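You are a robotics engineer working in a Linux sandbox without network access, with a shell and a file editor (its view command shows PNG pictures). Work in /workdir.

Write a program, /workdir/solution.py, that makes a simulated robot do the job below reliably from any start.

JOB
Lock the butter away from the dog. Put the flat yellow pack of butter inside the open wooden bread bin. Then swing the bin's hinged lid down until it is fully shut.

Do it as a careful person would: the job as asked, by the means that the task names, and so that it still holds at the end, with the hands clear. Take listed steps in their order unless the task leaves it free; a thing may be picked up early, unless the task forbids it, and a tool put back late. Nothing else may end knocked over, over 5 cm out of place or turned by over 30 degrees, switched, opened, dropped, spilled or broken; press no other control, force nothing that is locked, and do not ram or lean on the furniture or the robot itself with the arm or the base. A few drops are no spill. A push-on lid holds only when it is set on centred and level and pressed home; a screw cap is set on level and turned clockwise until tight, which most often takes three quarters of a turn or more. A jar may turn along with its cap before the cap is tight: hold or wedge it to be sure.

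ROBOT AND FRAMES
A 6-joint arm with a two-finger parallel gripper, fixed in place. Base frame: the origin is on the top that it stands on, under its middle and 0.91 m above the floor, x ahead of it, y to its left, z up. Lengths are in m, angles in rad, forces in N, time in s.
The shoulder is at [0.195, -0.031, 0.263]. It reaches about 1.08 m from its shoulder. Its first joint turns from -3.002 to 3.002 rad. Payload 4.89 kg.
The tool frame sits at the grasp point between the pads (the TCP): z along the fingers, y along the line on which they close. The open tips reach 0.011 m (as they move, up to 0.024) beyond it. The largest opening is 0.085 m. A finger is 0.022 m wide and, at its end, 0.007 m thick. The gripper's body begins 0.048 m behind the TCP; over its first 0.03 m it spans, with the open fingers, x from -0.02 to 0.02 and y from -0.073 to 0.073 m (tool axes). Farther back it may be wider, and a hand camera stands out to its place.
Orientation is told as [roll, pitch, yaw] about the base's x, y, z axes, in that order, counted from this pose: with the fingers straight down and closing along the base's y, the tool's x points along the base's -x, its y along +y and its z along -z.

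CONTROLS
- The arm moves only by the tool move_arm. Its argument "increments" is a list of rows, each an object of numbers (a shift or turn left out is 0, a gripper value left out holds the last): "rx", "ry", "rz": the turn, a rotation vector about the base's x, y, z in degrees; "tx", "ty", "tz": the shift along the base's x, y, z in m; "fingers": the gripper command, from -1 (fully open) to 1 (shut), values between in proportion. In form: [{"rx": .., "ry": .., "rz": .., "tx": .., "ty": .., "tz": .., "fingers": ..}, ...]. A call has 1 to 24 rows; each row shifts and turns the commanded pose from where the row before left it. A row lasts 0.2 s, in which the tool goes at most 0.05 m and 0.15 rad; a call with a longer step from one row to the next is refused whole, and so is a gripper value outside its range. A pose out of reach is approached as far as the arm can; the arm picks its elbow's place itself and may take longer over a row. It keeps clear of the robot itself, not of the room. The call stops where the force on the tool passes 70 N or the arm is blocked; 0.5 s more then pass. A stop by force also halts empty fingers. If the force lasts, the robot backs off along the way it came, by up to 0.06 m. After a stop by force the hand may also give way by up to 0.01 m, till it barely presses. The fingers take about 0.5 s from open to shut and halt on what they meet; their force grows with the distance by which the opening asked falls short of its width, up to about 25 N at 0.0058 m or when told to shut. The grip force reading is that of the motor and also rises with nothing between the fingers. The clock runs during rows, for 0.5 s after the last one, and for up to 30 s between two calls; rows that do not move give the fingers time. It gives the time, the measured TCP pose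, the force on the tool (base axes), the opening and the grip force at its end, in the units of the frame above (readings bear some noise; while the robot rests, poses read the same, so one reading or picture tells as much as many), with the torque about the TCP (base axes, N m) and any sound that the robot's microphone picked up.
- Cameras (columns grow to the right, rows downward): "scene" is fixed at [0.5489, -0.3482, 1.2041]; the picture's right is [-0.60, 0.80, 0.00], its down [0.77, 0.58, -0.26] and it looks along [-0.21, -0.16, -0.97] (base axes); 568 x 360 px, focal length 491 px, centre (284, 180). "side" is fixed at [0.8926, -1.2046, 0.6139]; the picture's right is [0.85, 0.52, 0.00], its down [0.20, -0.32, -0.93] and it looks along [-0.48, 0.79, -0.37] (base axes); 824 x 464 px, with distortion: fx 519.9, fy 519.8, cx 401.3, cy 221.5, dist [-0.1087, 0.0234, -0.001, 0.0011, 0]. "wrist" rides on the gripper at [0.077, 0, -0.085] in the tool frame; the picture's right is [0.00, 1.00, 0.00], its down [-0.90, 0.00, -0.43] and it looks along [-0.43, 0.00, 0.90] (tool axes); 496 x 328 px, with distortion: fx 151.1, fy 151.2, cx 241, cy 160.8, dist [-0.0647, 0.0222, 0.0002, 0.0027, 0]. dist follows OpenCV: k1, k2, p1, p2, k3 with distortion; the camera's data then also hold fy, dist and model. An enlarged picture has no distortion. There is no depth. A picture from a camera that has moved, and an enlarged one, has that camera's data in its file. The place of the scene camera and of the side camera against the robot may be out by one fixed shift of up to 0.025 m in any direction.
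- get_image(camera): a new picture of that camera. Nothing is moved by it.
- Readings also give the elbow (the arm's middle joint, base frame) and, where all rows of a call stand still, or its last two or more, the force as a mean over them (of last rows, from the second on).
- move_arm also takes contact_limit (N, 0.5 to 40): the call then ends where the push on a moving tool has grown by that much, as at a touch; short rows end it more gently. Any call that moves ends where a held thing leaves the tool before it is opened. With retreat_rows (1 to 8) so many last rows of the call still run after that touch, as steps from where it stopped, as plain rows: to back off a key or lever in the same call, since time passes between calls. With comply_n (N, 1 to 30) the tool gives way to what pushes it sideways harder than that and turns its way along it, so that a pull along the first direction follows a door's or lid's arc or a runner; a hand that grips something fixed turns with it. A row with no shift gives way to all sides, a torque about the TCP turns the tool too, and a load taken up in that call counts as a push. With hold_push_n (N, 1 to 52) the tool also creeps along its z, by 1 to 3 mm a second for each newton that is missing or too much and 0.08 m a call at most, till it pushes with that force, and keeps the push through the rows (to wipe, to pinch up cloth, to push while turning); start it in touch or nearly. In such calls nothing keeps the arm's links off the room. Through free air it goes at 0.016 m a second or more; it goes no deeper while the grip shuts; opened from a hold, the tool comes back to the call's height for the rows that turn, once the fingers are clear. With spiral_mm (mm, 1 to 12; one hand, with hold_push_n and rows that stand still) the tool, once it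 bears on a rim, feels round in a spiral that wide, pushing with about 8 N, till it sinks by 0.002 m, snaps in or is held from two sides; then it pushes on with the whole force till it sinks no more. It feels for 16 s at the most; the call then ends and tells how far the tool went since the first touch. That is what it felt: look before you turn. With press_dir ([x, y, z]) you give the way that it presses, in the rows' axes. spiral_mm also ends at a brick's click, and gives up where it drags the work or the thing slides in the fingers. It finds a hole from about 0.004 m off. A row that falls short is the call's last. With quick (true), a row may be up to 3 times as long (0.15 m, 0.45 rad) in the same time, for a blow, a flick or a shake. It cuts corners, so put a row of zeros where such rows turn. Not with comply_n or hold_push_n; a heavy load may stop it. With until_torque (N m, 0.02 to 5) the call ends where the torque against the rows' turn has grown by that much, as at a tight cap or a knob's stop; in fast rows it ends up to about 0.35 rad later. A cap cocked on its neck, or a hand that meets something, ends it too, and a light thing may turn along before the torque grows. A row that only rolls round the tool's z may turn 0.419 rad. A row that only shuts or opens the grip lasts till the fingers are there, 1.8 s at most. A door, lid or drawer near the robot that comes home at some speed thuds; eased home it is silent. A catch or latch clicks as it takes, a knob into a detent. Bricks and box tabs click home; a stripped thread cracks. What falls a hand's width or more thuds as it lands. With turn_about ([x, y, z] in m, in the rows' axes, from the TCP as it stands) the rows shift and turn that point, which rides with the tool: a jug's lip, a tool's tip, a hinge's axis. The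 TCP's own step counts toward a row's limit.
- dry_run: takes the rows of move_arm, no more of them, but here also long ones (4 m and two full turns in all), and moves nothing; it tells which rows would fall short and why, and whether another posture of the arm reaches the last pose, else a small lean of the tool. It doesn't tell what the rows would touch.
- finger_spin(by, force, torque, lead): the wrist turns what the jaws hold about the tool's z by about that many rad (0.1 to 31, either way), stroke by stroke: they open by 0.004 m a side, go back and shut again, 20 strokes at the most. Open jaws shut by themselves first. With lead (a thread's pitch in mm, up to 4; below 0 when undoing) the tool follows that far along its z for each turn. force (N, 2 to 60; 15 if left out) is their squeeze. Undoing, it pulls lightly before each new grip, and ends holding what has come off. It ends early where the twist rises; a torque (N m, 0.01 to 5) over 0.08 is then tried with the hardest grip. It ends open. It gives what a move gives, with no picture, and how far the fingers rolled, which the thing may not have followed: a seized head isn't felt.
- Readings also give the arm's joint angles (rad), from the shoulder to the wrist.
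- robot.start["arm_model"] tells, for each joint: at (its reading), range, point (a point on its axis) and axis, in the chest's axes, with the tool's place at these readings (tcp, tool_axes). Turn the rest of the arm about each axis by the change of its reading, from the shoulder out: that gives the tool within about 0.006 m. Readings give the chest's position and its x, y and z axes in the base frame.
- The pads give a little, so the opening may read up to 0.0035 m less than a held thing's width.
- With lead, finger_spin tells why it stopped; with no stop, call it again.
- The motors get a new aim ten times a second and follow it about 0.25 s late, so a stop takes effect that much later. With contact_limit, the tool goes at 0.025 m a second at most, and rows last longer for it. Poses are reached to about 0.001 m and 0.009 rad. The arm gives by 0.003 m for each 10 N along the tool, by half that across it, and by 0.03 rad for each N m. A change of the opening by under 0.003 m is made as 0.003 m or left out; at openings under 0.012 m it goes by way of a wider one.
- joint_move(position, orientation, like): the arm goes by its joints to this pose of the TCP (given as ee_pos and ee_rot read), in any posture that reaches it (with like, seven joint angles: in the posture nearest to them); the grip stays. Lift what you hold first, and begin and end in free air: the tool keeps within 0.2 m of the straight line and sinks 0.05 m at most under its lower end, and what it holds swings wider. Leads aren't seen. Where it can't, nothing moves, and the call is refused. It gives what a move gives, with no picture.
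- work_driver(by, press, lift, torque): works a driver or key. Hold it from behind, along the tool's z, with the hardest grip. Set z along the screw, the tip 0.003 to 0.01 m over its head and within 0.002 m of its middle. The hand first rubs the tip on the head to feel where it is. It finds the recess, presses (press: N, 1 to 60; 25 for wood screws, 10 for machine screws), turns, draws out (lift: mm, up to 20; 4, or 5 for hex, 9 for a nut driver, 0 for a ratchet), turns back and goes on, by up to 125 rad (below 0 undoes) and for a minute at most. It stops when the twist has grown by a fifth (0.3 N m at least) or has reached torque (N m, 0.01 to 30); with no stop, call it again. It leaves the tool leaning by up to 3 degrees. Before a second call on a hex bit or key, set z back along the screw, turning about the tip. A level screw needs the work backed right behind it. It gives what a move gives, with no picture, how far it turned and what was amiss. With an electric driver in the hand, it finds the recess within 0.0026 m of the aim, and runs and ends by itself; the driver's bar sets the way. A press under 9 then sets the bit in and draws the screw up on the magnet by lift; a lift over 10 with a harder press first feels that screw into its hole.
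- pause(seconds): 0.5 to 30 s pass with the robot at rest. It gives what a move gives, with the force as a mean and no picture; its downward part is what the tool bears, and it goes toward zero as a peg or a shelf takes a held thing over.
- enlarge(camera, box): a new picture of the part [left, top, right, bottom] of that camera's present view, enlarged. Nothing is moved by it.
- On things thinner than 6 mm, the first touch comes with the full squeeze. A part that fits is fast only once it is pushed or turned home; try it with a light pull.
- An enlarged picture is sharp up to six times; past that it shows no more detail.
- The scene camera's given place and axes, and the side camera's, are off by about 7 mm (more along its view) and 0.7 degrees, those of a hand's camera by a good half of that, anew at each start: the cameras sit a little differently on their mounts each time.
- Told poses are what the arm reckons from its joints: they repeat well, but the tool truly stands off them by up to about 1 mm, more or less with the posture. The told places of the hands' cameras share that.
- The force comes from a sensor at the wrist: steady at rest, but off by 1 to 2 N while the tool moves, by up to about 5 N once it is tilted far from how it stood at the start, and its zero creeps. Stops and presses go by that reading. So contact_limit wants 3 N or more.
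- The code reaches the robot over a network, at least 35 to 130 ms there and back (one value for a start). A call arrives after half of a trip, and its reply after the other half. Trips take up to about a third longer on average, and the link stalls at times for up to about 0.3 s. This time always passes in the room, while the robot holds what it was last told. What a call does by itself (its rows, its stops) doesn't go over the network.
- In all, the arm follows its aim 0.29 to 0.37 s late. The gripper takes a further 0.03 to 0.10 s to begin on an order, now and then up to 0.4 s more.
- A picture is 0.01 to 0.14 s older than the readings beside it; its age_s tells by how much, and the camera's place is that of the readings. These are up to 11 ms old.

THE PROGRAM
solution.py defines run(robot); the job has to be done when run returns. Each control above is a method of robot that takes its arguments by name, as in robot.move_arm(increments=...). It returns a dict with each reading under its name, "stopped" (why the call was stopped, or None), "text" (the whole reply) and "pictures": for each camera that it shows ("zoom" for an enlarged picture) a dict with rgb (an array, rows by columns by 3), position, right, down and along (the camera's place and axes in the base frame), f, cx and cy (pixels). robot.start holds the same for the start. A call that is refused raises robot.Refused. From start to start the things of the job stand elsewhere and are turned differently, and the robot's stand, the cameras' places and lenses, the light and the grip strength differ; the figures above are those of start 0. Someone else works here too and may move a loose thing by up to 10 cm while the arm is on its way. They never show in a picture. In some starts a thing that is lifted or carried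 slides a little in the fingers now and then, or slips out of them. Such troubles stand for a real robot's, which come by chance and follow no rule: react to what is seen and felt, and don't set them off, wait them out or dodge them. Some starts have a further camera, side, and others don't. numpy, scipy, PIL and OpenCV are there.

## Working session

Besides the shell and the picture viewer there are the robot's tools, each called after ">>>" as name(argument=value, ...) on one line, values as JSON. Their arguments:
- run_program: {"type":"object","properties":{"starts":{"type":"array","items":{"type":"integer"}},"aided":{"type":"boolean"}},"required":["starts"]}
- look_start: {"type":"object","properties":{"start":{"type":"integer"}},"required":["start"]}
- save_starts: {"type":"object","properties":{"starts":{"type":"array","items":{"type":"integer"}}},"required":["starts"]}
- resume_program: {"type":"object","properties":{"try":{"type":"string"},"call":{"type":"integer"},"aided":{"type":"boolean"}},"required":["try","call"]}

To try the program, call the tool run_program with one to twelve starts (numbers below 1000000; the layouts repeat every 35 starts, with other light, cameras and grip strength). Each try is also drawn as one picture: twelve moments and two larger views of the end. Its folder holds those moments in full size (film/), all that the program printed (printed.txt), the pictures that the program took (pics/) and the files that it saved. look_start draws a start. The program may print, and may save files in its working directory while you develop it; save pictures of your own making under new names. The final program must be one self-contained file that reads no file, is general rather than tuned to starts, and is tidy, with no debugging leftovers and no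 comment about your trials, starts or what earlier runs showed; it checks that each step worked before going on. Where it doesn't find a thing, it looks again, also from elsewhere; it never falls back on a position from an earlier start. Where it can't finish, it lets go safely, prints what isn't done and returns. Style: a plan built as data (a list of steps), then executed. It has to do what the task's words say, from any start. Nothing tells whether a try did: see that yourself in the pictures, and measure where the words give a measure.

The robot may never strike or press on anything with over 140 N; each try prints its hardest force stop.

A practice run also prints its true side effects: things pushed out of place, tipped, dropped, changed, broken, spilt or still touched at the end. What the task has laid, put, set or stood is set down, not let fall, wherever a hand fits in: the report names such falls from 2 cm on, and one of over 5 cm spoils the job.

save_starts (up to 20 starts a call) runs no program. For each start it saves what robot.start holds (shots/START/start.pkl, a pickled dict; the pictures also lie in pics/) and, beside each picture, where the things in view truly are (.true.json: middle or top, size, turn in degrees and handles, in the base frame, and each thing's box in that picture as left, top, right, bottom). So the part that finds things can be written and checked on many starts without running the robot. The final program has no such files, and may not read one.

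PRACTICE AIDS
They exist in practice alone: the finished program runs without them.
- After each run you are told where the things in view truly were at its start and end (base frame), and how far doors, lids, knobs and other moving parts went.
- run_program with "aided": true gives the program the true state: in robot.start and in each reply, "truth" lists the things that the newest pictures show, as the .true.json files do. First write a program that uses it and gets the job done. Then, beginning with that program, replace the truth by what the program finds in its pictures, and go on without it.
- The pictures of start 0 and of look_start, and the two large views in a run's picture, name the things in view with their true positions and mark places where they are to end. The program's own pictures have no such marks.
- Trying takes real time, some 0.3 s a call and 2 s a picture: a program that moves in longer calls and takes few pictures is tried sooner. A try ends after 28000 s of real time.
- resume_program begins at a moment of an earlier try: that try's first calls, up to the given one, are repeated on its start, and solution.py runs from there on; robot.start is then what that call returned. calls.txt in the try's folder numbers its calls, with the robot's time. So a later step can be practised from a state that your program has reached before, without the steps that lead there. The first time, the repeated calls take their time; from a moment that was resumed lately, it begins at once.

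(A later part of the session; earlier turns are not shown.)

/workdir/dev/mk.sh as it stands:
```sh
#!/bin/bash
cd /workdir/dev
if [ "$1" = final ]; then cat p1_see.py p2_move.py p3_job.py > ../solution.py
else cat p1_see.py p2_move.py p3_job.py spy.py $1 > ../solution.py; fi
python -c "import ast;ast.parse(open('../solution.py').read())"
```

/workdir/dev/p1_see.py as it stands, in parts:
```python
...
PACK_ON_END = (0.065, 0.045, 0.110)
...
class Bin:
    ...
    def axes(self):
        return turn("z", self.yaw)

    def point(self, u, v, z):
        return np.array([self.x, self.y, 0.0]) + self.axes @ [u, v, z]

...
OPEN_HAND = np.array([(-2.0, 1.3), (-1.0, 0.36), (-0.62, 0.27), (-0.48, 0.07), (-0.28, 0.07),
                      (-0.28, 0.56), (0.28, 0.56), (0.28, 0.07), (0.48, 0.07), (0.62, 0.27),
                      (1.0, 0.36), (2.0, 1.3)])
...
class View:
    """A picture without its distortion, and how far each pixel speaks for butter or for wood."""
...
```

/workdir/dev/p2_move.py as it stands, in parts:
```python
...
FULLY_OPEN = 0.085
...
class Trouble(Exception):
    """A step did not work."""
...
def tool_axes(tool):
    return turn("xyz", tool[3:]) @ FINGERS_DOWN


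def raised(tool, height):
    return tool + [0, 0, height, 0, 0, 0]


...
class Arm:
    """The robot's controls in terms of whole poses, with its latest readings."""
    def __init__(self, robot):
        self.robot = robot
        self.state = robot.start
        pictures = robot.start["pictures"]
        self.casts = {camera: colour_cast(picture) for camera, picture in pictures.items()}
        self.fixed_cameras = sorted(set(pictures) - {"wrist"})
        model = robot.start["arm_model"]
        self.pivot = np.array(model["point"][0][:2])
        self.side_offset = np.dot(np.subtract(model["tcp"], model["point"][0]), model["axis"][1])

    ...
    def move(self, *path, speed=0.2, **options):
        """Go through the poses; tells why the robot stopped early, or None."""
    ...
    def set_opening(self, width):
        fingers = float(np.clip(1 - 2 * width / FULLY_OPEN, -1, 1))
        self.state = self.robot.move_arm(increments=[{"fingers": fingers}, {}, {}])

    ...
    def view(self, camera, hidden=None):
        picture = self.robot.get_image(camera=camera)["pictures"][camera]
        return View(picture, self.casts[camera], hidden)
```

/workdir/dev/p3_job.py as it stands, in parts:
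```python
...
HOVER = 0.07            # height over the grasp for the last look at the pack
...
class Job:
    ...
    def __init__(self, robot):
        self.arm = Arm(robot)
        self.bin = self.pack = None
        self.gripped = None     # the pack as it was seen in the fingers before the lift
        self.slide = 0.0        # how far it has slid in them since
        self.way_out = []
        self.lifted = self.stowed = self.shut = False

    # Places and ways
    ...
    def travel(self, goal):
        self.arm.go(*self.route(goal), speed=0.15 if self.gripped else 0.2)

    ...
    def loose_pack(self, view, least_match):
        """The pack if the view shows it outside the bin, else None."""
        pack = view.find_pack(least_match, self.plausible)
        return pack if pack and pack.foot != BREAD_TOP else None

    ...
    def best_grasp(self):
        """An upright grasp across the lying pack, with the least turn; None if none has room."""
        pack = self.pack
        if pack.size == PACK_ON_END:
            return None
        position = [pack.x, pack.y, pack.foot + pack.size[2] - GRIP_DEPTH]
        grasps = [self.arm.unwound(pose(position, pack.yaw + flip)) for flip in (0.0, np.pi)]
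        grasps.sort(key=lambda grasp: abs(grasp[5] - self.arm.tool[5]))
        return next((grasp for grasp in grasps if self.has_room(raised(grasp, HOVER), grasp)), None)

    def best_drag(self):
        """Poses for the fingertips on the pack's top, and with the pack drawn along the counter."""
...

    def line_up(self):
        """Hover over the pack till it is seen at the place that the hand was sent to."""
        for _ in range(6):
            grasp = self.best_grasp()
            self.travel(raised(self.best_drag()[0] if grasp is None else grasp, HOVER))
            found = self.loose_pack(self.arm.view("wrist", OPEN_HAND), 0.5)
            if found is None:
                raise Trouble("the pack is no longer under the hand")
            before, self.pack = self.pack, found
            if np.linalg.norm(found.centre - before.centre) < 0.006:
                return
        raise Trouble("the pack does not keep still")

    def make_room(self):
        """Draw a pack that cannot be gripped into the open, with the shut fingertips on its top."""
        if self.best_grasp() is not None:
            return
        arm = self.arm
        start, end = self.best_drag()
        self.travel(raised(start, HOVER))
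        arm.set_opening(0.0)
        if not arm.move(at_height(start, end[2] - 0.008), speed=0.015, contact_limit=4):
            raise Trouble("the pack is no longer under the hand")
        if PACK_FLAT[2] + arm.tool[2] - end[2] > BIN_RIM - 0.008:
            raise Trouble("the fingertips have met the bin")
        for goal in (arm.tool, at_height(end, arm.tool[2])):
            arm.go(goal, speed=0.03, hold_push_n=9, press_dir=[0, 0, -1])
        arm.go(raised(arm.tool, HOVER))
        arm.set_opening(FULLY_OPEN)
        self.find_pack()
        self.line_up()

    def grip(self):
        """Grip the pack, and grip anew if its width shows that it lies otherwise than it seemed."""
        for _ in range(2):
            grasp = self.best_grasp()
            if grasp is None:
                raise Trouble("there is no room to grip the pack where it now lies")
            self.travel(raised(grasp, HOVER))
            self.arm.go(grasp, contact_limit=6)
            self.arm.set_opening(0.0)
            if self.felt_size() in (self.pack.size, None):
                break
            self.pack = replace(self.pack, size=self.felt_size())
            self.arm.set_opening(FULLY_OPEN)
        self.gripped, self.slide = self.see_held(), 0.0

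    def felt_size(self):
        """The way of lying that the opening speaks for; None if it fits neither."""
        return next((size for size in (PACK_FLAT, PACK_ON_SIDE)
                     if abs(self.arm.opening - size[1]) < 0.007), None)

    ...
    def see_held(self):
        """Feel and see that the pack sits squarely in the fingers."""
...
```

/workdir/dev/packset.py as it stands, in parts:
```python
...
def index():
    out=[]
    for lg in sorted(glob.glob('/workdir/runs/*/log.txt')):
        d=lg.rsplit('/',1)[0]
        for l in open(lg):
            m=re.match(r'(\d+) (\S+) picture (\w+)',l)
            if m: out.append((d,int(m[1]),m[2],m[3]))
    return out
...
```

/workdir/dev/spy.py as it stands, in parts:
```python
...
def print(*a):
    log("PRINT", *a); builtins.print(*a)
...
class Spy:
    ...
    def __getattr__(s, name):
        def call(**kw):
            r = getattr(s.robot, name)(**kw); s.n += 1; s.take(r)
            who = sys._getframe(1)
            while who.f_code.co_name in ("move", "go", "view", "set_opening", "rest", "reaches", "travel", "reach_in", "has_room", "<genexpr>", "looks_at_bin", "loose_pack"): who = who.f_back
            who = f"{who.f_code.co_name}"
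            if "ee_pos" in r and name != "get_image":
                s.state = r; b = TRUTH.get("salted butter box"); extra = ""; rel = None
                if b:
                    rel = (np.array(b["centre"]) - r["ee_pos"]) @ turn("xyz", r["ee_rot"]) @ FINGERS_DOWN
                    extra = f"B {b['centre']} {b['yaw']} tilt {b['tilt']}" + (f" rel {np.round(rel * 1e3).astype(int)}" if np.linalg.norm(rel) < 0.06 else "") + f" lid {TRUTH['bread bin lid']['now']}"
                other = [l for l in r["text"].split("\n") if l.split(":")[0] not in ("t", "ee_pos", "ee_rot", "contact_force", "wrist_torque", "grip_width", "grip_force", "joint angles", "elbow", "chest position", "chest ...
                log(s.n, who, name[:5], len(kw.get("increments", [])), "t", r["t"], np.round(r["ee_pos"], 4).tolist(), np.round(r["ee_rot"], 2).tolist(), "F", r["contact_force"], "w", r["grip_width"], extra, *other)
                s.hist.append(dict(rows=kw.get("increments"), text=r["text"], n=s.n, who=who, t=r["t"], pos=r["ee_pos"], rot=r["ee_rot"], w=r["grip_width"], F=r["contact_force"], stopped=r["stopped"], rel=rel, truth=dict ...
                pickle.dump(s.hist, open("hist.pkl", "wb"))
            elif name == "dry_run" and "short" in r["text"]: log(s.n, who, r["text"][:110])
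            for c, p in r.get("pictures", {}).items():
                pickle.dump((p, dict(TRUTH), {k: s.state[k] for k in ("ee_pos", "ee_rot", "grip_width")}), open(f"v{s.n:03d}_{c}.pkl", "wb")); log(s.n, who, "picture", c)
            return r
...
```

```bash
cd /workdir/dev; cp p2_move.py old/p2_v4.py; cp p3_job.py old/p3_v4.py; python3 - <<'E'
s=open('p2_move.py').read()
old='''        model = robot.start["arm_model"]
'''
new='''        self.camera_shift = 0.0     # how far to its right the hand's camera truly sits
        model = robot.start["arm_model"]
'''
assert old in s; s=s.replace(old,new)
old='''        return View(picture, self.casts[camera], hidden)
'''
new='''        view = View(picture, self.casts[camera], hidden)
        if camera == "wrist":
            view.origin += self.camera_shift * view.axes[0]
        return view
'''
assert old in s; s=s.replace(old,new); open('p2_move.py','w').write(s)

s=open('p3_job.py').read()
old=s[s.index("    def line_up(self):"):s.index("    def make_room(self):")]
new='''    def pack_is_there(self):
        """Look down at the pack again; tells whether it lies where it was last seen."""
        found = self.loose_pack(self.arm.view("wrist", OPEN_HAND), 0.5)
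        if found is None:
            raise Trouble("the pack is no longer under the hand")
        before, self.pack = self.pack, found
        return np.linalg.norm(found.centre - before.centre) < 0.006

    def line_up(self):
        """Hover over the pack till it is seen at the place that the hand was sent to."""
        for _ in range(6):
            grasp = self.best_grasp()
            self.travel(raised(self.best_drag()[0] if grasp is None else grasp, HOVER))
            if self.pack_is_there():
                return
        raise Trouble("the pack does not keep still")

'''
s=s.replace(old,new)
old=s[s.index("    def grip(self):"):s.index("    def felt_size(self):")]
new='''    def straddle(self):
        """Lower the open fingers beside the pack; if one lands on its top, try a little aside."""
        grasp = self.best_grasp()
        if grasp is None:
            raise Trouble("there is no room to grip the pack where it now lies")
        for aside in (0.0, 0.008, -0.008):
            goal = grasp + [*(aside * tool_axes(grasp)[:, 1]), 0, 0, 0]
            self.travel(raised(goal, HOVER))
            if aside and not self.pack_is_there():
                raise Trouble("the pack has moved")
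            if not self.arm.move(goal, contact_limit=6):
                return
        raise Trouble("the fingers do not get down beside the pack")

    def grip(self):
        """Grip the pack, and grip anew if its width shows that it lies otherwise than it seemed."""
        self.straddle()
        self.arm.set_opening(0.0)
        if self.felt_size() not in (self.pack.size, None):
            self.pack = replace(self.pack, size=self.felt_size())
            self.arm.set_opening(FULLY_OPEN)
            self.straddle()
            self.arm.set_opening(0.0)
        self.gripped, self.slide = self.see_held(), 0.0
        self.correct_camera(self.gripped.aside)

    def correct_camera(self, aside):
        """The fingers centre the pack, so what it seems to be aside is the camera's own error."""
        self.arm.camera_shift -= aside
        x, y, _ = self.bin.point(0, -self.side * aside, 0)
        self.bin = replace(self.bin, x=x, y=y)

'''
s=s.replace(old,new); open('p3_job.py','w').write(s)
s=open('spy.py').read().replace('"loose_pack")','"loose_pack", "pack_is_there")'); open('spy.py','w').write(s)
E
./mk.sh; awk 'length>100' p?_*.py
```

```text
(no output)
```

>>> run_program(starts=[7009,44,93], aided=true)

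```text
start 7009: the program ran to its end; ended at 114 s after 71 calls; force stops 0; side effects: none; picture: runs/043_start7009/film.png
truly, at the start (base frame, m): salted butter box middle [0.255, -0.491, 0.023], turned 39.0 degrees; bread bin inside top [0.629, -0.573, 0.012], turned -45.0 degrees; bread bin lid middle [0.689, -0.513, 0.253], turned to 80.0 degrees (shut 0.0, open 88.0); lavender stalk middle [0.732, -0.162, 0.314], turned -46.0 degrees; red ribbon bow middle [0.678, -0.149, 0.235], turned -45.0 degrees; short lavender stalk middle [0.753, -0.124, 0.297], turned -45.0 degrees; black paint brush middle [0.766, -0.131, 0.301], turned -48.0 degrees; spray trigger middle [0.65, -0.24, 0.213], turned to -0.0 degrees (shut 0.0, open 22.0); white brush pot middle [0.75, -0.141, 0.263], turned -45.0 degrees
truly, at the end (base frame, m): salted butter box middle [0.623, -0.562, 0.047], turned -45.0 degrees; bread bin lid middle [0.628, -0.574, 0.138], turned to -0.0 degrees (shut 0.0, open 88.0); spray trigger middle [0.65, -0.24, 0.213], turned to -0.0 degrees (shut 0.0, open 22.0); lavender stalk middle [0.732, -0.162, 0.314], turned -46.0 degrees; succulent tray middle [0.798, -0.253, 0.239], turned -45.0 degrees; red ribbon bow middle [0.678, -0.149, 0.235], turned -45.0 degrees; kitchen spray bottle middle [0.674, -0.264, 0.134], turned -45.0 degrees; bread bin middle [0.629, -0.573, 0.065], turned -45.0 degrees; slice of bread middle [0.576, -0.521, 0.018]; white brush pot middle [0.75, -0.141, 0.263], turned -45.0 degrees; plant food dropper bottle middle [0.877, -0.283, 0.265], turned -45.0 degrees; short lavender stalk middle [0.753, -0.124, 0.297], turned -45.0 degrees; white ginger jar middle [0.841, -0.165, 0.293], turned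 -45.0 degrees
truly, parts that move: bread bin lid turns from 0 (shut) to 88 (open) degrees: 80 at the start, -0 to 80 on the way, -0 at the end; spray trigger turns from 0 (shut) to 22 (open) degrees: -0 at the start, -0 to -0 on the way, -0 at the end; soap plunger slides from 0 (shut) to 14 (open) mm: -0 at the start, -0 to -0 on the way, -0 at the end; left cupboard right door turns from 0 (shut) to 100 (open) degrees: 0 at the start, 0 to 0 on the way, 0 at the end; window top drawer slides from 0 (shut) to 420 (open) mm: 0 at the start, 0 to 0 on the way, 0 at the end; window second drawer slides from 0 (shut) to 420 (open) mm: 0 at the start, 0 to 0 on the way, 0 at the end
Could not carry the pack to the bin: stopped in row 8: the held thing left the tool.
Done: the butter is in the bread bin and the lid is shut.

start 44: the program ran to its end; ended at 104 s after 65 calls; force stops 0; side effects: none; picture: runs/043_start44/film.png
truly, at the start (base frame, m): salted butter box middle [0.255, -0.491, 0.023], turned 39.0 degrees; bread bin inside top [0.63, -0.573, 0.012], turned -45.0 degrees; bread bin lid middle [0.689, -0.513, 0.253], turned to 80.0 degrees (shut 0.0, open 88.0); spray trigger middle [0.65, -0.24, 0.213], turned to -0.0 degrees (shut 0.0, open 22.0); lavender stalk middle [0.732, -0.162, 0.314], turned -46.0 degrees; red ribbon bow middle [0.678, -0.149, 0.235], turned -45.0 degrees; short lavender stalk middle [0.753, -0.124, 0.297], turned -45.0 degrees; black paint brush middle [0.766, -0.13, 0.301], turned -48.0 degrees; white brush pot middle [0.75, -0.141, 0.263], turned -45.0 degrees; succulent tray middle [0.798, -0.253, 0.239], turned -45.0 degrees; kitchen spray bottle middle [0.674, -0.263, 0.134], turned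 -45.0 degrees
truly, at the end (base frame, m): salted butter box middle [0.624, -0.566, 0.047], turned -45.0 degrees; bread bin lid middle [0.628, -0.574, 0.138], turned to -0.0 degrees (shut 0.0, open 88.0); spray trigger middle [0.65, -0.24, 0.213], turned to -0.0 degrees (shut 0.0, open 22.0); lavender stalk middle [0.732, -0.162, 0.314], turned -46.0 degrees; succulent tray middle [0.798, -0.253, 0.239], turned -45.0 degrees; red ribbon bow middle [0.678, -0.149, 0.235], turned -45.0 degrees; kitchen spray bottle middle [0.674, -0.263, 0.134], turned -45.0 degrees; bread bin middle [0.63, -0.573, 0.065], turned -45.0 degrees; slice of bread middle [0.576, -0.52, 0.018]; plant food dropper bottle middle [0.877, -0.282, 0.265], turned -45.0 degrees; white brush pot middle [0.75, -0.141, 0.263], turned -45.0 degrees; short lavender stalk middle [0.753, -0.124, 0.297], turned -45.0 degrees; black paint brush middle [0.766, -0.13, 0.301], turned -48.0 degrees; soap plunger middle [0.894, -0.477, 0.151], slid to -0.0 (shut 0.0, open 0.014); white ginger jar middle [0.842, -0.165, 0.293], turned -45.0 degrees
truly, parts that move: bread bin lid turns from 0 (shut) to 88 (open) degrees: 80 at the start, -0 to 80 on the way, -0 at the end; spray trigger turns from 0 (shut) to 22 (open) degrees: -0 at the start, -0 to -0 on the way, -0 at the end; left cupboard right door turns from 0 (shut) to 100 (open) degrees: 0 at the start, 0 to 0 on the way, 0 at the end; soap plunger slides from 0 (shut) to 14 (open) mm: -0 at the start, -0 to -0 on the way, -0 at the end; window top drawer slides from 0 (shut) to 420 (open) mm: 0 at the start, 0 to 0 on the way, 0 at the end; window second drawer slides from 0 (shut) to 420 (open) mm: 0 at the start, 0 to 0 on the way, 0 at the end
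Could not carry the pack to the bin: stopped in row 13: the held thing left the tool.
Done: the butter is in the bread bin and the lid is shut.

start 93: the program ran to its end; ended at 82 s after 42 calls; force stops 0; side effects: none; picture: runs/043_start93/film.png
truly, at the start (base frame, m): salted butter box middle [0.207, -0.421, 0.023], turned 168.0 degrees; bread bin inside top [0.63, -0.643, 0.012], turned -45.0 degrees; bread bin lid middle [0.689, -0.583, 0.253], turned to 80.0 degrees (shut 0.0, open 88.0)
truly, at the end (base frame, m): salted butter box middle [0.629, -0.634, 0.047], turned 135.0 degrees; bread bin lid middle [0.628, -0.644, 0.138], turned to -0.0 degrees (shut 0.0, open 88.0); spray trigger middle [0.65, -0.311, 0.213], turned to -0.0 degrees (shut 0.0, open 22.0); lavender stalk middle [0.732, -0.233, 0.314], turned -46.0 degrees; succulent tray middle [0.798, -0.324, 0.239], turned -45.0 degrees; red ribbon bow middle [0.678, -0.22, 0.235], turned -45.0 degrees; kitchen spray bottle middle [0.674, -0.334, 0.134], turned -45.0 degrees; bread bin middle [0.63, -0.643, 0.065], turned -45.0 degrees; white brush pot middle [0.75, -0.212, 0.263], turned -45.0 degrees; plant food dropper bottle middle [0.877, -0.353, 0.265], turned -45.0 degrees; short lavender stalk middle [0.753, -0.194, 0.297], turned -45.0 degrees; black paint brush middle [0.766, -0.201, 0.301], turned -48.0 degrees; white ginger jar middle [0.842, -0.236, 0.293], turned -45.0 degrees; soap plunger middle [0.894, -0.548, 0.151], slid to -0.0 (shut 0.0, open 0.014)
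truly, parts that move: bread bin lid turns from 0 (shut) to 88 (open) degrees: 80 at the start, -0 to 80 on the way, -0 at the end; spray trigger turns from 0 (shut) to 22 (open) degrees: -0 at the start, -0 to -0 on the way, -0 at the end; soap plunger slides from 0 (shut) to 14 (open) mm: -0 at the start, -0 to -0 on the way, -0 at the end; left cupboard right door turns from 0 (shut) to 100 (open) degrees: 0 at the start, 0 to 0 on the way, 0 at the end; window top drawer slides from 0 (shut) to 420 (open) mm: 0 at the start, 0 to 0 on the way, 0 at the end; window second drawer slides from 0 (shut) to 420 (open) mm: 0 at the start, 0 to 0 on the way, 0 at the end
Done: the butter is in the bread bin and the lid is shut.
```

```bash
cd /workdir; grep "SEE\|straddle\|grip move" runs/043_start7009/log.txt | cut -c1-175 | head -34; for s in 44 93; do echo == $s; grep "SEE bin\|SEE held" runs/043_start$s/log.txt | cut -c1-100| uniq | tail -8; done
```

```text
  SEE bin 0.6343 -0.5622 yaw 314.4 match 0.98 lid 81.0 ERR -4.0 11.3 -0.6
  SEE bin 0.6408 -0.5640 yaw 315.2 match 0.97 lid 79.2 ERR 2.0 14.7 0.2
  SEE pack 0.2550 -0.4764 yaw 38.0 match 0.95 h 0.045 foot 0.0 ERR 9.0 11.6 -1.0
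  SEE pack 0.2645 -0.4819 yaw 38.6 match 0.96 h 0.045 foot 0.0 ERR 13.1 1.2 -0.4
  SEE pack 0.2500 -0.4814 yaw 39.1 match 0.97 h 0.045 foot 0.0 ERR 2.1 10.6 0.1
  SEE pack 0.2490 -0.4820 yaw 39.1 match 0.96 h 0.045 foot 0.0 ERR 1.1 10.7 0.1
15 straddle move_ 3 t 14.1 [0.2495, -0.4817, 0.0948] [0.0, 0.0, 0.68] F [0.4, -0.2, 0.0] w 0.0853 B [0.255, -0.491, 0.023] 39.0 tilt 0 lid 80.0
16 straddle move_ 2 t 16.9 [0.2499, -0.4824, 0.0536] [0.0, 0.0, 0.68] F [0.6, -0.3, -0.8] w 0.0853 B [0.254, -0.49, 0.023] 39.0 tilt 0 rel [ 2 -9 31] lid 80.0 stopped in row 2
17 straddle move_ 4 t 18.4 [0.2435, -0.4753, 0.0951] [0.0, 0.0, 0.68] F [0.2, -0.5, -0.7] w 0.0853 B [0.254, -0.49, 0.023] 39.0 tilt 0 lid 80.0
18 straddle picture wrist
  SEE pack 0.2479 -0.4808 yaw 39.1 match 0.96 h 0.045 foot 0.0 ERR 1.1 11.0 0.1
19 straddle move_ 2 t 21.3 [0.2436, -0.4758, 0.0556] [0.0, -0.0, 0.68] F [-0.1, 0.3, 1.0] w 0.0853 B [0.254, -0.49, 0.022] 39.0 tilt 0 rel [  1 -18  34] lid 80.0 stopped in ro
20 straddle move_ 4 t 22.9 [0.2542, -0.4885, 0.0952] [0.0, 0.0, 0.68] F [-0.3, 0.2, -0.7] w 0.0853 B [0.254, -0.49, 0.023] 39.0 tilt 0 lid 80.0
21 straddle picture wrist
  SEE pack 0.2484 -0.4804 yaw 39.2 match 0.96 h 0.045 foot 0.0 ERR 1.7 11.0 0.2
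22 straddle move_ 2 t 26.6 [0.2541, -0.4882, 0.0249] [-0.0, 0.0, 0.68] F [-0.3, 0.1, 0.1] w 0.0853 B [0.254, -0.49, 0.023] 39.0 tilt 0 rel [ 1 -1  2] lid 80.0
23 grip move_ 3 t 28.2 [0.2541, -0.4882, 0.0254] [-0.0, 0.0, 0.68] F [0.6, 0.6, -0.3] w 0.0647 B [0.253, -0.489, 0.023] 39.0 tilt 0 rel [1 0 2] lid 80.0
  SEE held along -1.0 aside 10.5 below 1.3
  SEE held along -2.0 aside -0.0 below 1.6
  SEE bin 0.6327 -0.5709 yaw 315.1 match 0.98 lid 79.1 ERR 1.1 4.1 0.1
  SEE pack 0.3165 -0.4344 yaw 5.7 match 0.95 h 0.045 foot 0.0 ERR 5.3 17.1 -0.3
  SEE pack 0.3139 -0.4502 yaw 5.5 match 0.96 h 0.045 foot 0.0 ERR 1.1 1.7 -0.5
  SEE pack 0.3157 -0.4512 yaw 5.1 match 0.98 h 0.045 foot 0.0 ERR 2.7 0.5 -0.9
41 straddle move_ 3 t 47.1 [0.3153, -0.4517, 0.0952] [0.0, 0.0, 0.09] F [-0.4, -0.2, 0.4] w 0.0853 B [0.313, -0.452, 0.023] 6.0 tilt 0 lid 80.0
42 straddle move_ 2 t 50.7 [0.3157, -0.4511, 0.025] [0.0, 0.0, 0.09] F [0.4, -0.2, 0.5] w 0.0853 B [0.313, -0.452, 0.023] 6.0 tilt 0 rel [ 3 -1  2] lid 80.0
43 grip move_ 3 t 52.2 [0.3158, -0.4511, 0.0251] [-0.0, -0.0, 0.09] F [1.2, -0.7, 2.8] w 0.0647 B [0.313, -0.452, 0.023] 5.0 tilt 0 rel [ 3 -1  2] lid 80.0
  SEE held along 0.8 aside -0.0 below 1.2
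  SEE held along 0.4 aside 0.0 below 1.5
  SEE held along 0.2 aside -0.5 below 1.3
  SEE held along 2.6 aside -0.4 below 0.0
  SEE pack 0.6307 -0.5685 yaw 134.0 match 0.82 h 0.045 foot 0.025 ERR -10.0 -1.0 -1.0
  SEE bin 0.6327 -0.5711 yaw 315.2 match 0.98 lid 79.3 ERR 1.3 3.9 0.2
  SEE bin 0.6312 -0.5730 yaw 315.3 match 0.97 lid 0.0 ERR 1.6 1.5 0.3
== 44
  SEE held along 2.5 aside -0.1 below 10.1
  SEE bin 0.6423 -0.5827 yaw -45.0 match 0.94 lid 78.5 ERR 15.5 1.9 -0.0
  SEE held along 1.8 aside -0.6 below 9.1
  SEE held along 1.6 aside 0.2 below 9.2
  SEE held along 1.7 aside 0.2 below 9.1
  SEE held along 0.2 aside -0.3 below 13.1
  SEE bin 0.6413 -0.5813 yaw -45.0 match 0.93 lid 78.7 ERR 13.8 2.1 0.0
  SEE bin 0.6390 -0.5859 yaw -44.7 match 0.97 lid 0.0 ERR 15.5 -2.8 0.3
== 93
  SEE bin 0.6559 -0.6375 yaw 315.1 match 0.98 lid 81.5 ERR 14.5 22.2 0.1
  SEE bin 0.6393 -0.6368 yaw 315.5 match 0.96 lid 78.4 ERR 2.3 11.0 0.5
  SEE held along 1.2 aside 3.8 below 1.5
  SEE held along 1.1 aside 0.3 below 1.8
  SEE held along 0.2 aside 0.9 below 1.0
  SEE held along 2.6 aside -0.6 below -0.6
  SEE bin 0.6364 -0.6403 yaw 315.4 match 0.95 lid 78.6 ERR 2.6 6.4 0.4
  SEE bin 0.6335 -0.6438 yaw 315.2 match 0.98 lid 0.0 ERR 3.1 1.9 0.2
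```

```bash
cd /workdir/dev; python3 - <<'E'
s=open('p3_job.py').read()
old='''        self.way_out = []
        self.lifted'''
new='''        self.way_out = []
        self.blocked = []       # places where the fingers did not get down beside it
        self.lifted'''
assert old in s; s=s.replace(old,new)
old='''        if pack.size == PACK_ON_END:
            return None
'''
new='''        blocked = any(np.linalg.norm(pack.centre - place) < 0.025 for place in self.blocked)
        if blocked or pack.size == PACK_ON_END:
            return None
'''
assert old in s; s=s.replace(old,new)
old='''        raise Trouble("the fingers do not get down beside the pack")
'''
new='''        self.blocked.append(self.pack.centre)
        raise Trouble("the fingers do not get down beside the pack")
'''
assert old in s; s=s.replace(old,new)
s=s.replace('''        self.slide = 0.0        # how far it has slid in them since
        self.way_out = []
        self.blocked = []       # places where the fingers did not get down beside it
''','''        self.slide = 0.0        # how far it has slid in them since
        self.blocked = []       # places where the fingers did not get down beside it
        self.way_out = []
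''')
open('p3_job.py','w').write(s)
E
cat > x_cam.py <<'E'

_Q = open('/workdir/dev/queue.txt').read().split(); open('/workdir/dev/queue.txt', 'w').write(' '.join(_Q[1:] + _Q[:1]))
_E = np.array([float(x) for x in _Q[0].split(',')])
_view = Arm.view
def view(self, camera, hidden=None):
    v = _view(self, camera, hidden)
    if camera == "wrist":
        v.origin = v.origin + _E[:3] * 1e-3 @ v.axes; v.axes = Rotation.from_rotvec(np.radians(_E[3:])).as_matrix() @ v.axes
    return v
Arm.view = view
_run2 = run
def run(robot):
    print("camera error", _E.tolist()); _run2(robot)
E
echo "-13,10,12,0,0.8,0.8 13,-10,-12,0,-0.8,-0.8 -12,-12,10,0.8,0.8,0 12,12,-10,-0.8,-0.8,0 0,0,16,0,0,1 0,0,-16,0,0,-1" > queue.txt; ./mk.sh x_cam.py; awk 'length>100' p?_*.py
```

```text
(no output)
```

>>> run_program(starts=[2,12,34,8,20,17], aided=true)

```text
start 2: the program ran to its end; ended at 128 s after 68 calls; force stops 0; side effects: none; picture: runs/044_start2/film.png
truly, at the start (base frame, m): salted butter box middle [0.42, -0.635, 0.023], turned 136.0 degrees; bread bin inside top [0.665, -0.608, 0.012], turned -45.0 degrees; bread bin lid middle [0.725, -0.548, 0.253], turned to 80.0 degrees (shut 0.0, open 88.0); extractor wall switch middle [0.425, 0.113, 0.174], turned to -9.0 degrees (shut -9.0, open 9.0); lavender stalk middle [0.768, -0.197, 0.314], turned -46.0 degrees; short lavender stalk middle [0.788, -0.159, 0.297], turned -45.0 degrees; red ribbon bow middle [0.714, -0.184, 0.235], turned -45.0 degrees; black paint brush middle [0.802, -0.166, 0.301], turned -48.0 degrees; back door socket right switch middle [0.301, 0.237, 0.199], turned to -9.0 degrees (shut -9.0, open 9.0); white brush pot middle [0.785, -0.176, 0.263], turned -45.0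 degrees; back door socket left switch middle [0.288, 0.25, 0.199], turned to -9.0 degrees (shut -9.0, open 9.0); spray trigger middle [0.686, -0.275, 0.213], turned to -0.0 degrees (shut 0.0, open 22.0)
truly, at the end (base frame, m): salted butter box middle [0.66, -0.606, 0.047], turned 134.0 degrees; bread bin inside top [0.665, -0.608, 0.012], turned -45.0 degrees; bread bin lid middle [0.664, -0.609, 0.138], turned to -0.0 degrees (shut 0.0, open 88.0); spray trigger middle [0.686, -0.275, 0.213], turned to -0.0 degrees (shut 0.0, open 22.0); lavender stalk middle [0.768, -0.197, 0.314], turned -46.0 degrees; succulent tray middle [0.833, -0.288, 0.239], turned -45.0 degrees; bread bin middle [0.665, -0.608, 0.065], turned -45.0 degrees; red ribbon bow middle [0.714, -0.184, 0.235], turned -45.0 degrees; kitchen spray bottle middle [0.709, -0.299, 0.134], turned -45.0 degrees; slice of bread middle [0.611, -0.556, 0.019]; plant food dropper bottle middle [0.912, -0.318, 0.265], turned -45.0 degrees; white brush pot middle [0.785, -0.176, 0.263], turned -45.0 degrees; short lavender stalk middle [0.788, -0.159, 0.297], turned -45.0 degrees; black paint brush middle [0.802, -0.166, 0.301], turned -48.0 degrees; soap plunger middle [0.93, -0.513, 0.151], slid to -0.0 (shut 0.0, open 0.014); slice of bread middle [0.707, -0.651, 0.019]
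truly, parts that move: bread bin lid turns from 0 (shut) to 88 (open) degrees: 80 at the start, -0 to 80 on the way, -0 at the end; extractor wall switch turns from -9 (shut) to 9 (open) degrees: -9 at the start, -9 to -9 on the way, -9 at the end; back door socket right switch turns from -9 (shut) to 9 (open) degrees: -9 at the start, -9 to -9 on the way, -9 at the end; back door socket left switch turns from -9 (shut) to 9 (open) degrees: -9 at the start, -9 to -9 on the way, -9 at the end; spray trigger turns from 0 (shut) to 22 (open) degrees: -0 at the start, -0 to -0 on the way, -0 at the end; window top drawer slides from 0 (shut) to 420 (open) mm: 0 at the start, 0 to 0 on the way, 0 at the end; soap plunger slides from 0 (shut) to 14 (open) mm: -0 at the start, -0 to -0 on the way, -0 at the end
camera error [-13.0, 10.0, 12.0, 0.0, 0.8, 0.8]
Done: the butter is in the bread bin and the lid is shut.

start 12: the program ran to its end; ended at 84 s after 45 calls; force stops 0; side effects: none; picture: runs/044_start12/film.png
truly, at the start (base frame, m): salted butter box middle [0.421, -0.639, 0.023], turned 8.0 degrees; bread bin inside top [0.665, -0.608, 0.012], turned -45.0 degrees; bread bin lid middle [0.724, -0.548, 0.253], turned to 80.0 degrees (shut 0.0, open 88.0)
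truly, at the end (base frame, m): salted butter box middle [0.659, -0.601, 0.047], turned -44.0 degrees; bread bin lid middle [0.663, -0.609, 0.138], turned to -0.0 degrees (shut 0.0, open 88.0); spray trigger middle [0.686, -0.275, 0.213], turned to -0.0 degrees (shut 0.0, open 22.0); lavender stalk middle [0.768, -0.198, 0.314], turned -46.0 degrees; succulent tray middle [0.833, -0.288, 0.239], turned -45.0 degrees; red ribbon bow middle [0.713, -0.185, 0.235], turned -45.0 degrees; kitchen spray bottle middle [0.709, -0.299, 0.134], turned -45.0 degrees; bread bin middle [0.665, -0.608, 0.065], turned -45.0 degrees; slice of bread middle [0.611, -0.556, 0.019]; plant food dropper bottle middle [0.912, -0.318, 0.265], turned -45.0 degrees; white brush pot middle [0.785, -0.177, 0.263], turned -45.0 degrees; short lavender stalk middle [0.788, -0.159, 0.297], turned -45.0 degrees; black paint brush middle [0.801, -0.166, 0.301], turned -48.0 degrees; white ginger jar middle [0.877, -0.201, 0.293], turned -45.0 degrees; soap plunger middle [0.93, -0.513, 0.151], slid to -0.0 (shut 0.0, open 0.014)
truly, parts that move: bread bin lid turns from 0 (shut) to 88 (open) degrees: 80 at the start, -0 to 80 on the way, -0 at the end; spray trigger turns from 0 (shut) to 22 (open) degrees: -0 at the start, -0 to -0 on the way, -0 at the end; window top drawer slides from 0 (shut) to 420 (open) mm: 0 at the start, 0 to 0 on the way, 0 at the end; window second drawer slides from 0 (shut) to 420 (open) mm: 0 at the start, 0 to 0 on the way, 0 at the end; soap plunger slides from 0 (shut) to 14 (open) mm: -0 at the start, -0 to -0 on the way, -0 at the end
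camera error [0.0, 0.0, 16.0, 0.0, 0.0, 1.0]
Done: the butter is in the bread bin and the lid is shut.

start 34: the program ran to its end; ended at 159 s after 109 calls; force stops 1, the hardest at 70 N; side effects: none; picture: runs/044_start34/film.png
truly, at the start (base frame, m): salted butter box middle [0.281, 0.153, 0.023], turned -53.0 degrees; bread bin inside top [0.643, 0.629, 0.012], turned 45.0 degrees; bread bin lid middle [0.584, 0.689, 0.253], turned to 80.0 degrees (shut 0.0, open 88.0)
truly, at the end (base frame, m): salted butter box middle [0.643, 0.63, 0.047], turned -137.0 degrees; bread bin inside top [0.643, 0.629, 0.012], turned 45.0 degrees; bread bin lid middle [0.645, 0.628, 0.138], turned to -0.0 degrees (shut 0.0, open 88.0); spray trigger middle [0.311, 0.65, 0.213], turned to -0.0 degrees (shut 0.0, open 22.0); lavender stalk middle [0.233, 0.732, 0.314], turned 44.0 degrees; succulent tray middle [0.324, 0.798, 0.239], turned 45.0 degrees; red ribbon bow middle [0.22, 0.678, 0.235], turned 45.0 degrees; kitchen spray bottle middle [0.334, 0.674, 0.134], turned 45.0 degrees; bread bin middle [0.643, 0.629, 0.065], turned 45.0 degrees; slice of bread middle [0.591, 0.576, 0.019]; plant food dropper bottle middle [0.354, 0.877, 0.265], turned 45.0 degrees; white brush pot middle [0.212, 0.75, 0.263], turned 45.0 degrees; short lavender stalk middle [0.195, 0.753, 0.297], turned 45.0 degrees; black paint brush middle [0.201, 0.766, 0.301], turned 42.0 degrees; white ginger jar middle [0.236, 0.841, 0.293], turned 45.0 degrees; soap plunger middle [0.548, 0.894, 0.151], slid to -0.0 (shut 0.0, open 0.014)
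truly, parts that move: bread bin lid turns from 0 (shut) to 88 (open) degrees: 80 at the start, -0 to 80 on the way, -0 at the end; spray trigger turns from 0 (shut) to 22 (open) degrees: -0 at the start, -0 to -0 on the way, -0 at the end; extractor wall switch turns from -9 (shut) to 9 (open) degrees: -9 at the start, -9 to -9 on the way, -9 at the end; soap plunger slides from 0 (shut) to 14 (open) mm: -0 at the start, -0 to -0 on the way, -0 at the end
camera error [-12.0, -12.0, 10.0, 0.8, 0.8, 0.0]
Could not make room to grip the pack: stopped in row 23: the force on the tool passed its limit at 70 N (the readings are from after the stop).
Could not make room to grip the pack: the arm fell short of its goal.
Done: the butter is in the bread bin and the lid is shut.

start 8: the program ran to its end; ended at 124 s after 79 calls; force stops 0; side effects: none; picture: runs/044_start8/film.png
truly, at the start (base frame, m): salted butter box middle [0.304, 0.153, 0.023], turned -110.0 degrees; bread bin inside top [0.608, 0.594, 0.012], turned 45.0 degrees; bread bin lid middle [0.548, 0.654, 0.253], turned to 80.0 degrees (shut 0.0, open 88.0)
truly, at the end (base frame, m): salted butter box middle [0.592, 0.586, 0.047], turned -134.0 degrees; bread bin inside top [0.608, 0.594, 0.012], turned 45.0 degrees; bread bin lid middle [0.609, 0.593, 0.138], turned to -0.0 degrees (shut 0.0, open 88.0); spray trigger middle [0.275, 0.615, 0.213], turned to -0.0 degrees (shut 0.0, open 22.0); lavender stalk middle [0.198, 0.697, 0.314], turned 44.0 degrees; succulent tray middle [0.288, 0.762, 0.239], turned 45.0 degrees; red ribbon bow middle [0.185, 0.643, 0.235], turned 45.0 degrees; kitchen spray bottle middle [0.299, 0.639, 0.134], turned 45.0 degrees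; bread bin middle [0.608, 0.594, 0.065], turned 45.0 degrees; slice of bread middle [0.556, 0.54, 0.019]; white brush pot middle [0.177, 0.714, 0.263], turned 45.0 degrees; plant food dropper bottle middle [0.318, 0.841, 0.265], turned 45.0 degrees; short lavender stalk middle [0.159, 0.718, 0.297], turned 45.0 degrees; black paint brush middle [0.166, 0.731, 0.301], turned 42.0 degrees; white ginger jar middle [0.201, 0.806, 0.293], turned 45.0 degrees; soap plunger middle [0.513, 0.859, 0.151], slid to -0.0 (shut 0.0, open 0.014)
truly, parts that move: bread bin lid turns from 0 (shut) to 88 (open) degrees: 80 at the start, -0 to 80 on the way, -0 at the end; spray trigger turns from 0 (shut) to 22 (open) degrees: -0 at the start, -0 to -0 on the way, -0 at the end; soap plunger slides from 0 (shut) to 14 (open) mm: -0 at the start, -0 to -0 on the way, -0 at the end
camera error [12.0, 12.0, -10.0, -0.8, -0.8, 0.0]
Done: the butter is in the bread bin and the lid is shut.

start 20: the program ran to its end; ended at 91 s after 52 calls; force stops 0; side effects: none; picture: runs/044_start20/film.png
truly, at the start (base frame, m): salted butter box middle [0.388, -0.028, 0.023], turned -173.0 degrees; bread bin inside top [0.95, 0.04, 0.012], turned 0.0 degrees; bread bin lid middle [0.95, 0.125, 0.253], turned to 80.0 degrees (shut 0.0, open 88.0)
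truly, at the end (base frame, m): salted butter box middle [0.933, 0.048, 0.047], turned -180.0 degrees; bread bin lid middle [0.95, 0.038, 0.138], turned to -0.0 degrees (shut 0.0, open 88.0); spray trigger middle [0.73, 0.29, 0.213], turned to -0.0 degrees (shut 0.0, open 22.0); lavender stalk middle [0.732, 0.403, 0.314], turned -1.0 degrees; red ribbon bow middle [0.685, 0.374, 0.235], turned 0.0 degrees; succulent tray middle [0.843, 0.385, 0.239], turned 0.0 degrees; kitchen spray bottle middle [0.763, 0.29, 0.134], turned 0.0 degrees; bread bin middle [0.95, 0.04, 0.065], turned 0.0 degrees; white brush pot middle [0.73, 0.43, 0.263], turned 0.0 degrees; slice of bread middle [0.875, 0.039, 0.019]; short lavender stalk middle [0.72, 0.445, 0.297], turned 0.0 degrees; black paint brush middle [0.734, 0.449, 0.301], turned -3.0 degrees; plant food dropper bottle middle [0.92, 0.42, 0.265], turned 0.0 degrees; white ginger jar middle [0.812, 0.478, 0.293], turned 0.0 degrees
truly, parts that move: bread bin lid turns from 0 (shut) to 88 (open) degrees: 80 at the start, -0 to 80 on the way, -0 at the end; spray trigger turns from 0 (shut) to 22 (open) degrees: -0 at the start, -0 to -0 on the way, -0 at the end; soap plunger slides from 0 (shut) to 14 (open) mm: -0 at the start, -0 to -0 on the way, -0 at the end; extractor wall switch turns from -9 (shut) to 9 (open) degrees: -9 at the start, -9 to -9 on the way, -9 at the end; window top drawer slides from 0 (shut) to 420 (open) mm: 0 at the start, 0 to 0 on the way, 0 at the end; window second drawer slides from 0 (shut) to 420 (open) mm: 0 at the start, 0 to 0 on the way, 0 at the end
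camera error [13.0, -10.0, -12.0, 0.0, -0.8, -0.8]
Done: the butter is in the bread bin and the lid is shut.

start 17: the program ran to its end; ended at 77 s after 42 calls; force stops 0; side effects: none; picture: runs/044_start17/film.png
truly, at the start (base frame, m): salted butter box middle [0.41, -0.518, 0.023], turned -59.0 degrees; bread bin inside top [0.665, -0.679, 0.012], turned -45.0 degrees; bread bin lid middle [0.725, -0.619, 0.253], turned to 80.0 degrees (shut 0.0, open 88.0)
truly, at the end (base frame, m): salted butter box middle [0.655, -0.666, 0.047], turned -45.0 degrees; bread bin inside top [0.665, -0.679, 0.012], turned -45.0 degrees; bread bin lid middle [0.664, -0.68, 0.138], turned to -0.0 degrees (shut 0.0, open 88.0); spray trigger middle [0.686, -0.346, 0.213], turned to -0.0 degrees (shut 0.0, open 22.0); lavender stalk middle [0.768, -0.268, 0.314], turned -46.0 degrees; succulent tray middle [0.833, -0.359, 0.239], turned -45.0 degrees; red ribbon bow middle [0.714, -0.255, 0.235], turned -45.0 degrees; kitchen spray bottle middle [0.709, -0.37, 0.134], turned -45.0 degrees; bread bin middle [0.665, -0.679, 0.065], turned -45.0 degrees; slice of bread middle [0.611, -0.626, 0.019]; white brush pot middle [0.785, -0.247, 0.263], turned -45.0 degrees; short lavender stalk middle [0.788, -0.23, 0.297], turned -45.0 degrees; black paint brush middle [0.802, -0.236, 0.301], turned -48.0 degrees; plant food dropper bottle middle [0.912, -0.389, 0.265], turned -45.0 degrees; white ginger jar middle [0.877, -0.271, 0.293], turned -45.0 degrees
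truly, parts that move: bread bin lid turns from 0 (shut) to 88 (open) degrees: 80 at the start, -0 to 80 on the way, -0 at the end; spray trigger turns from 0 (shut) to 22 (open) degrees: -0 at the start, -0 to -0 on the way, -0 at the end; window top drawer slides from 0 (shut) to 420 (open) mm: 0 at the start, 0 to 0 on the way, 0 at the end; soap plunger slides from 0 (shut) to 14 (open) mm: -0 at the start, -0 to -0 on the way, -0 at the end
camera error [0.0, 0.0, -16.0, 0.0, 0.0, -1.0]
Done: the butter is in the bread bin and the lid is shut.
```

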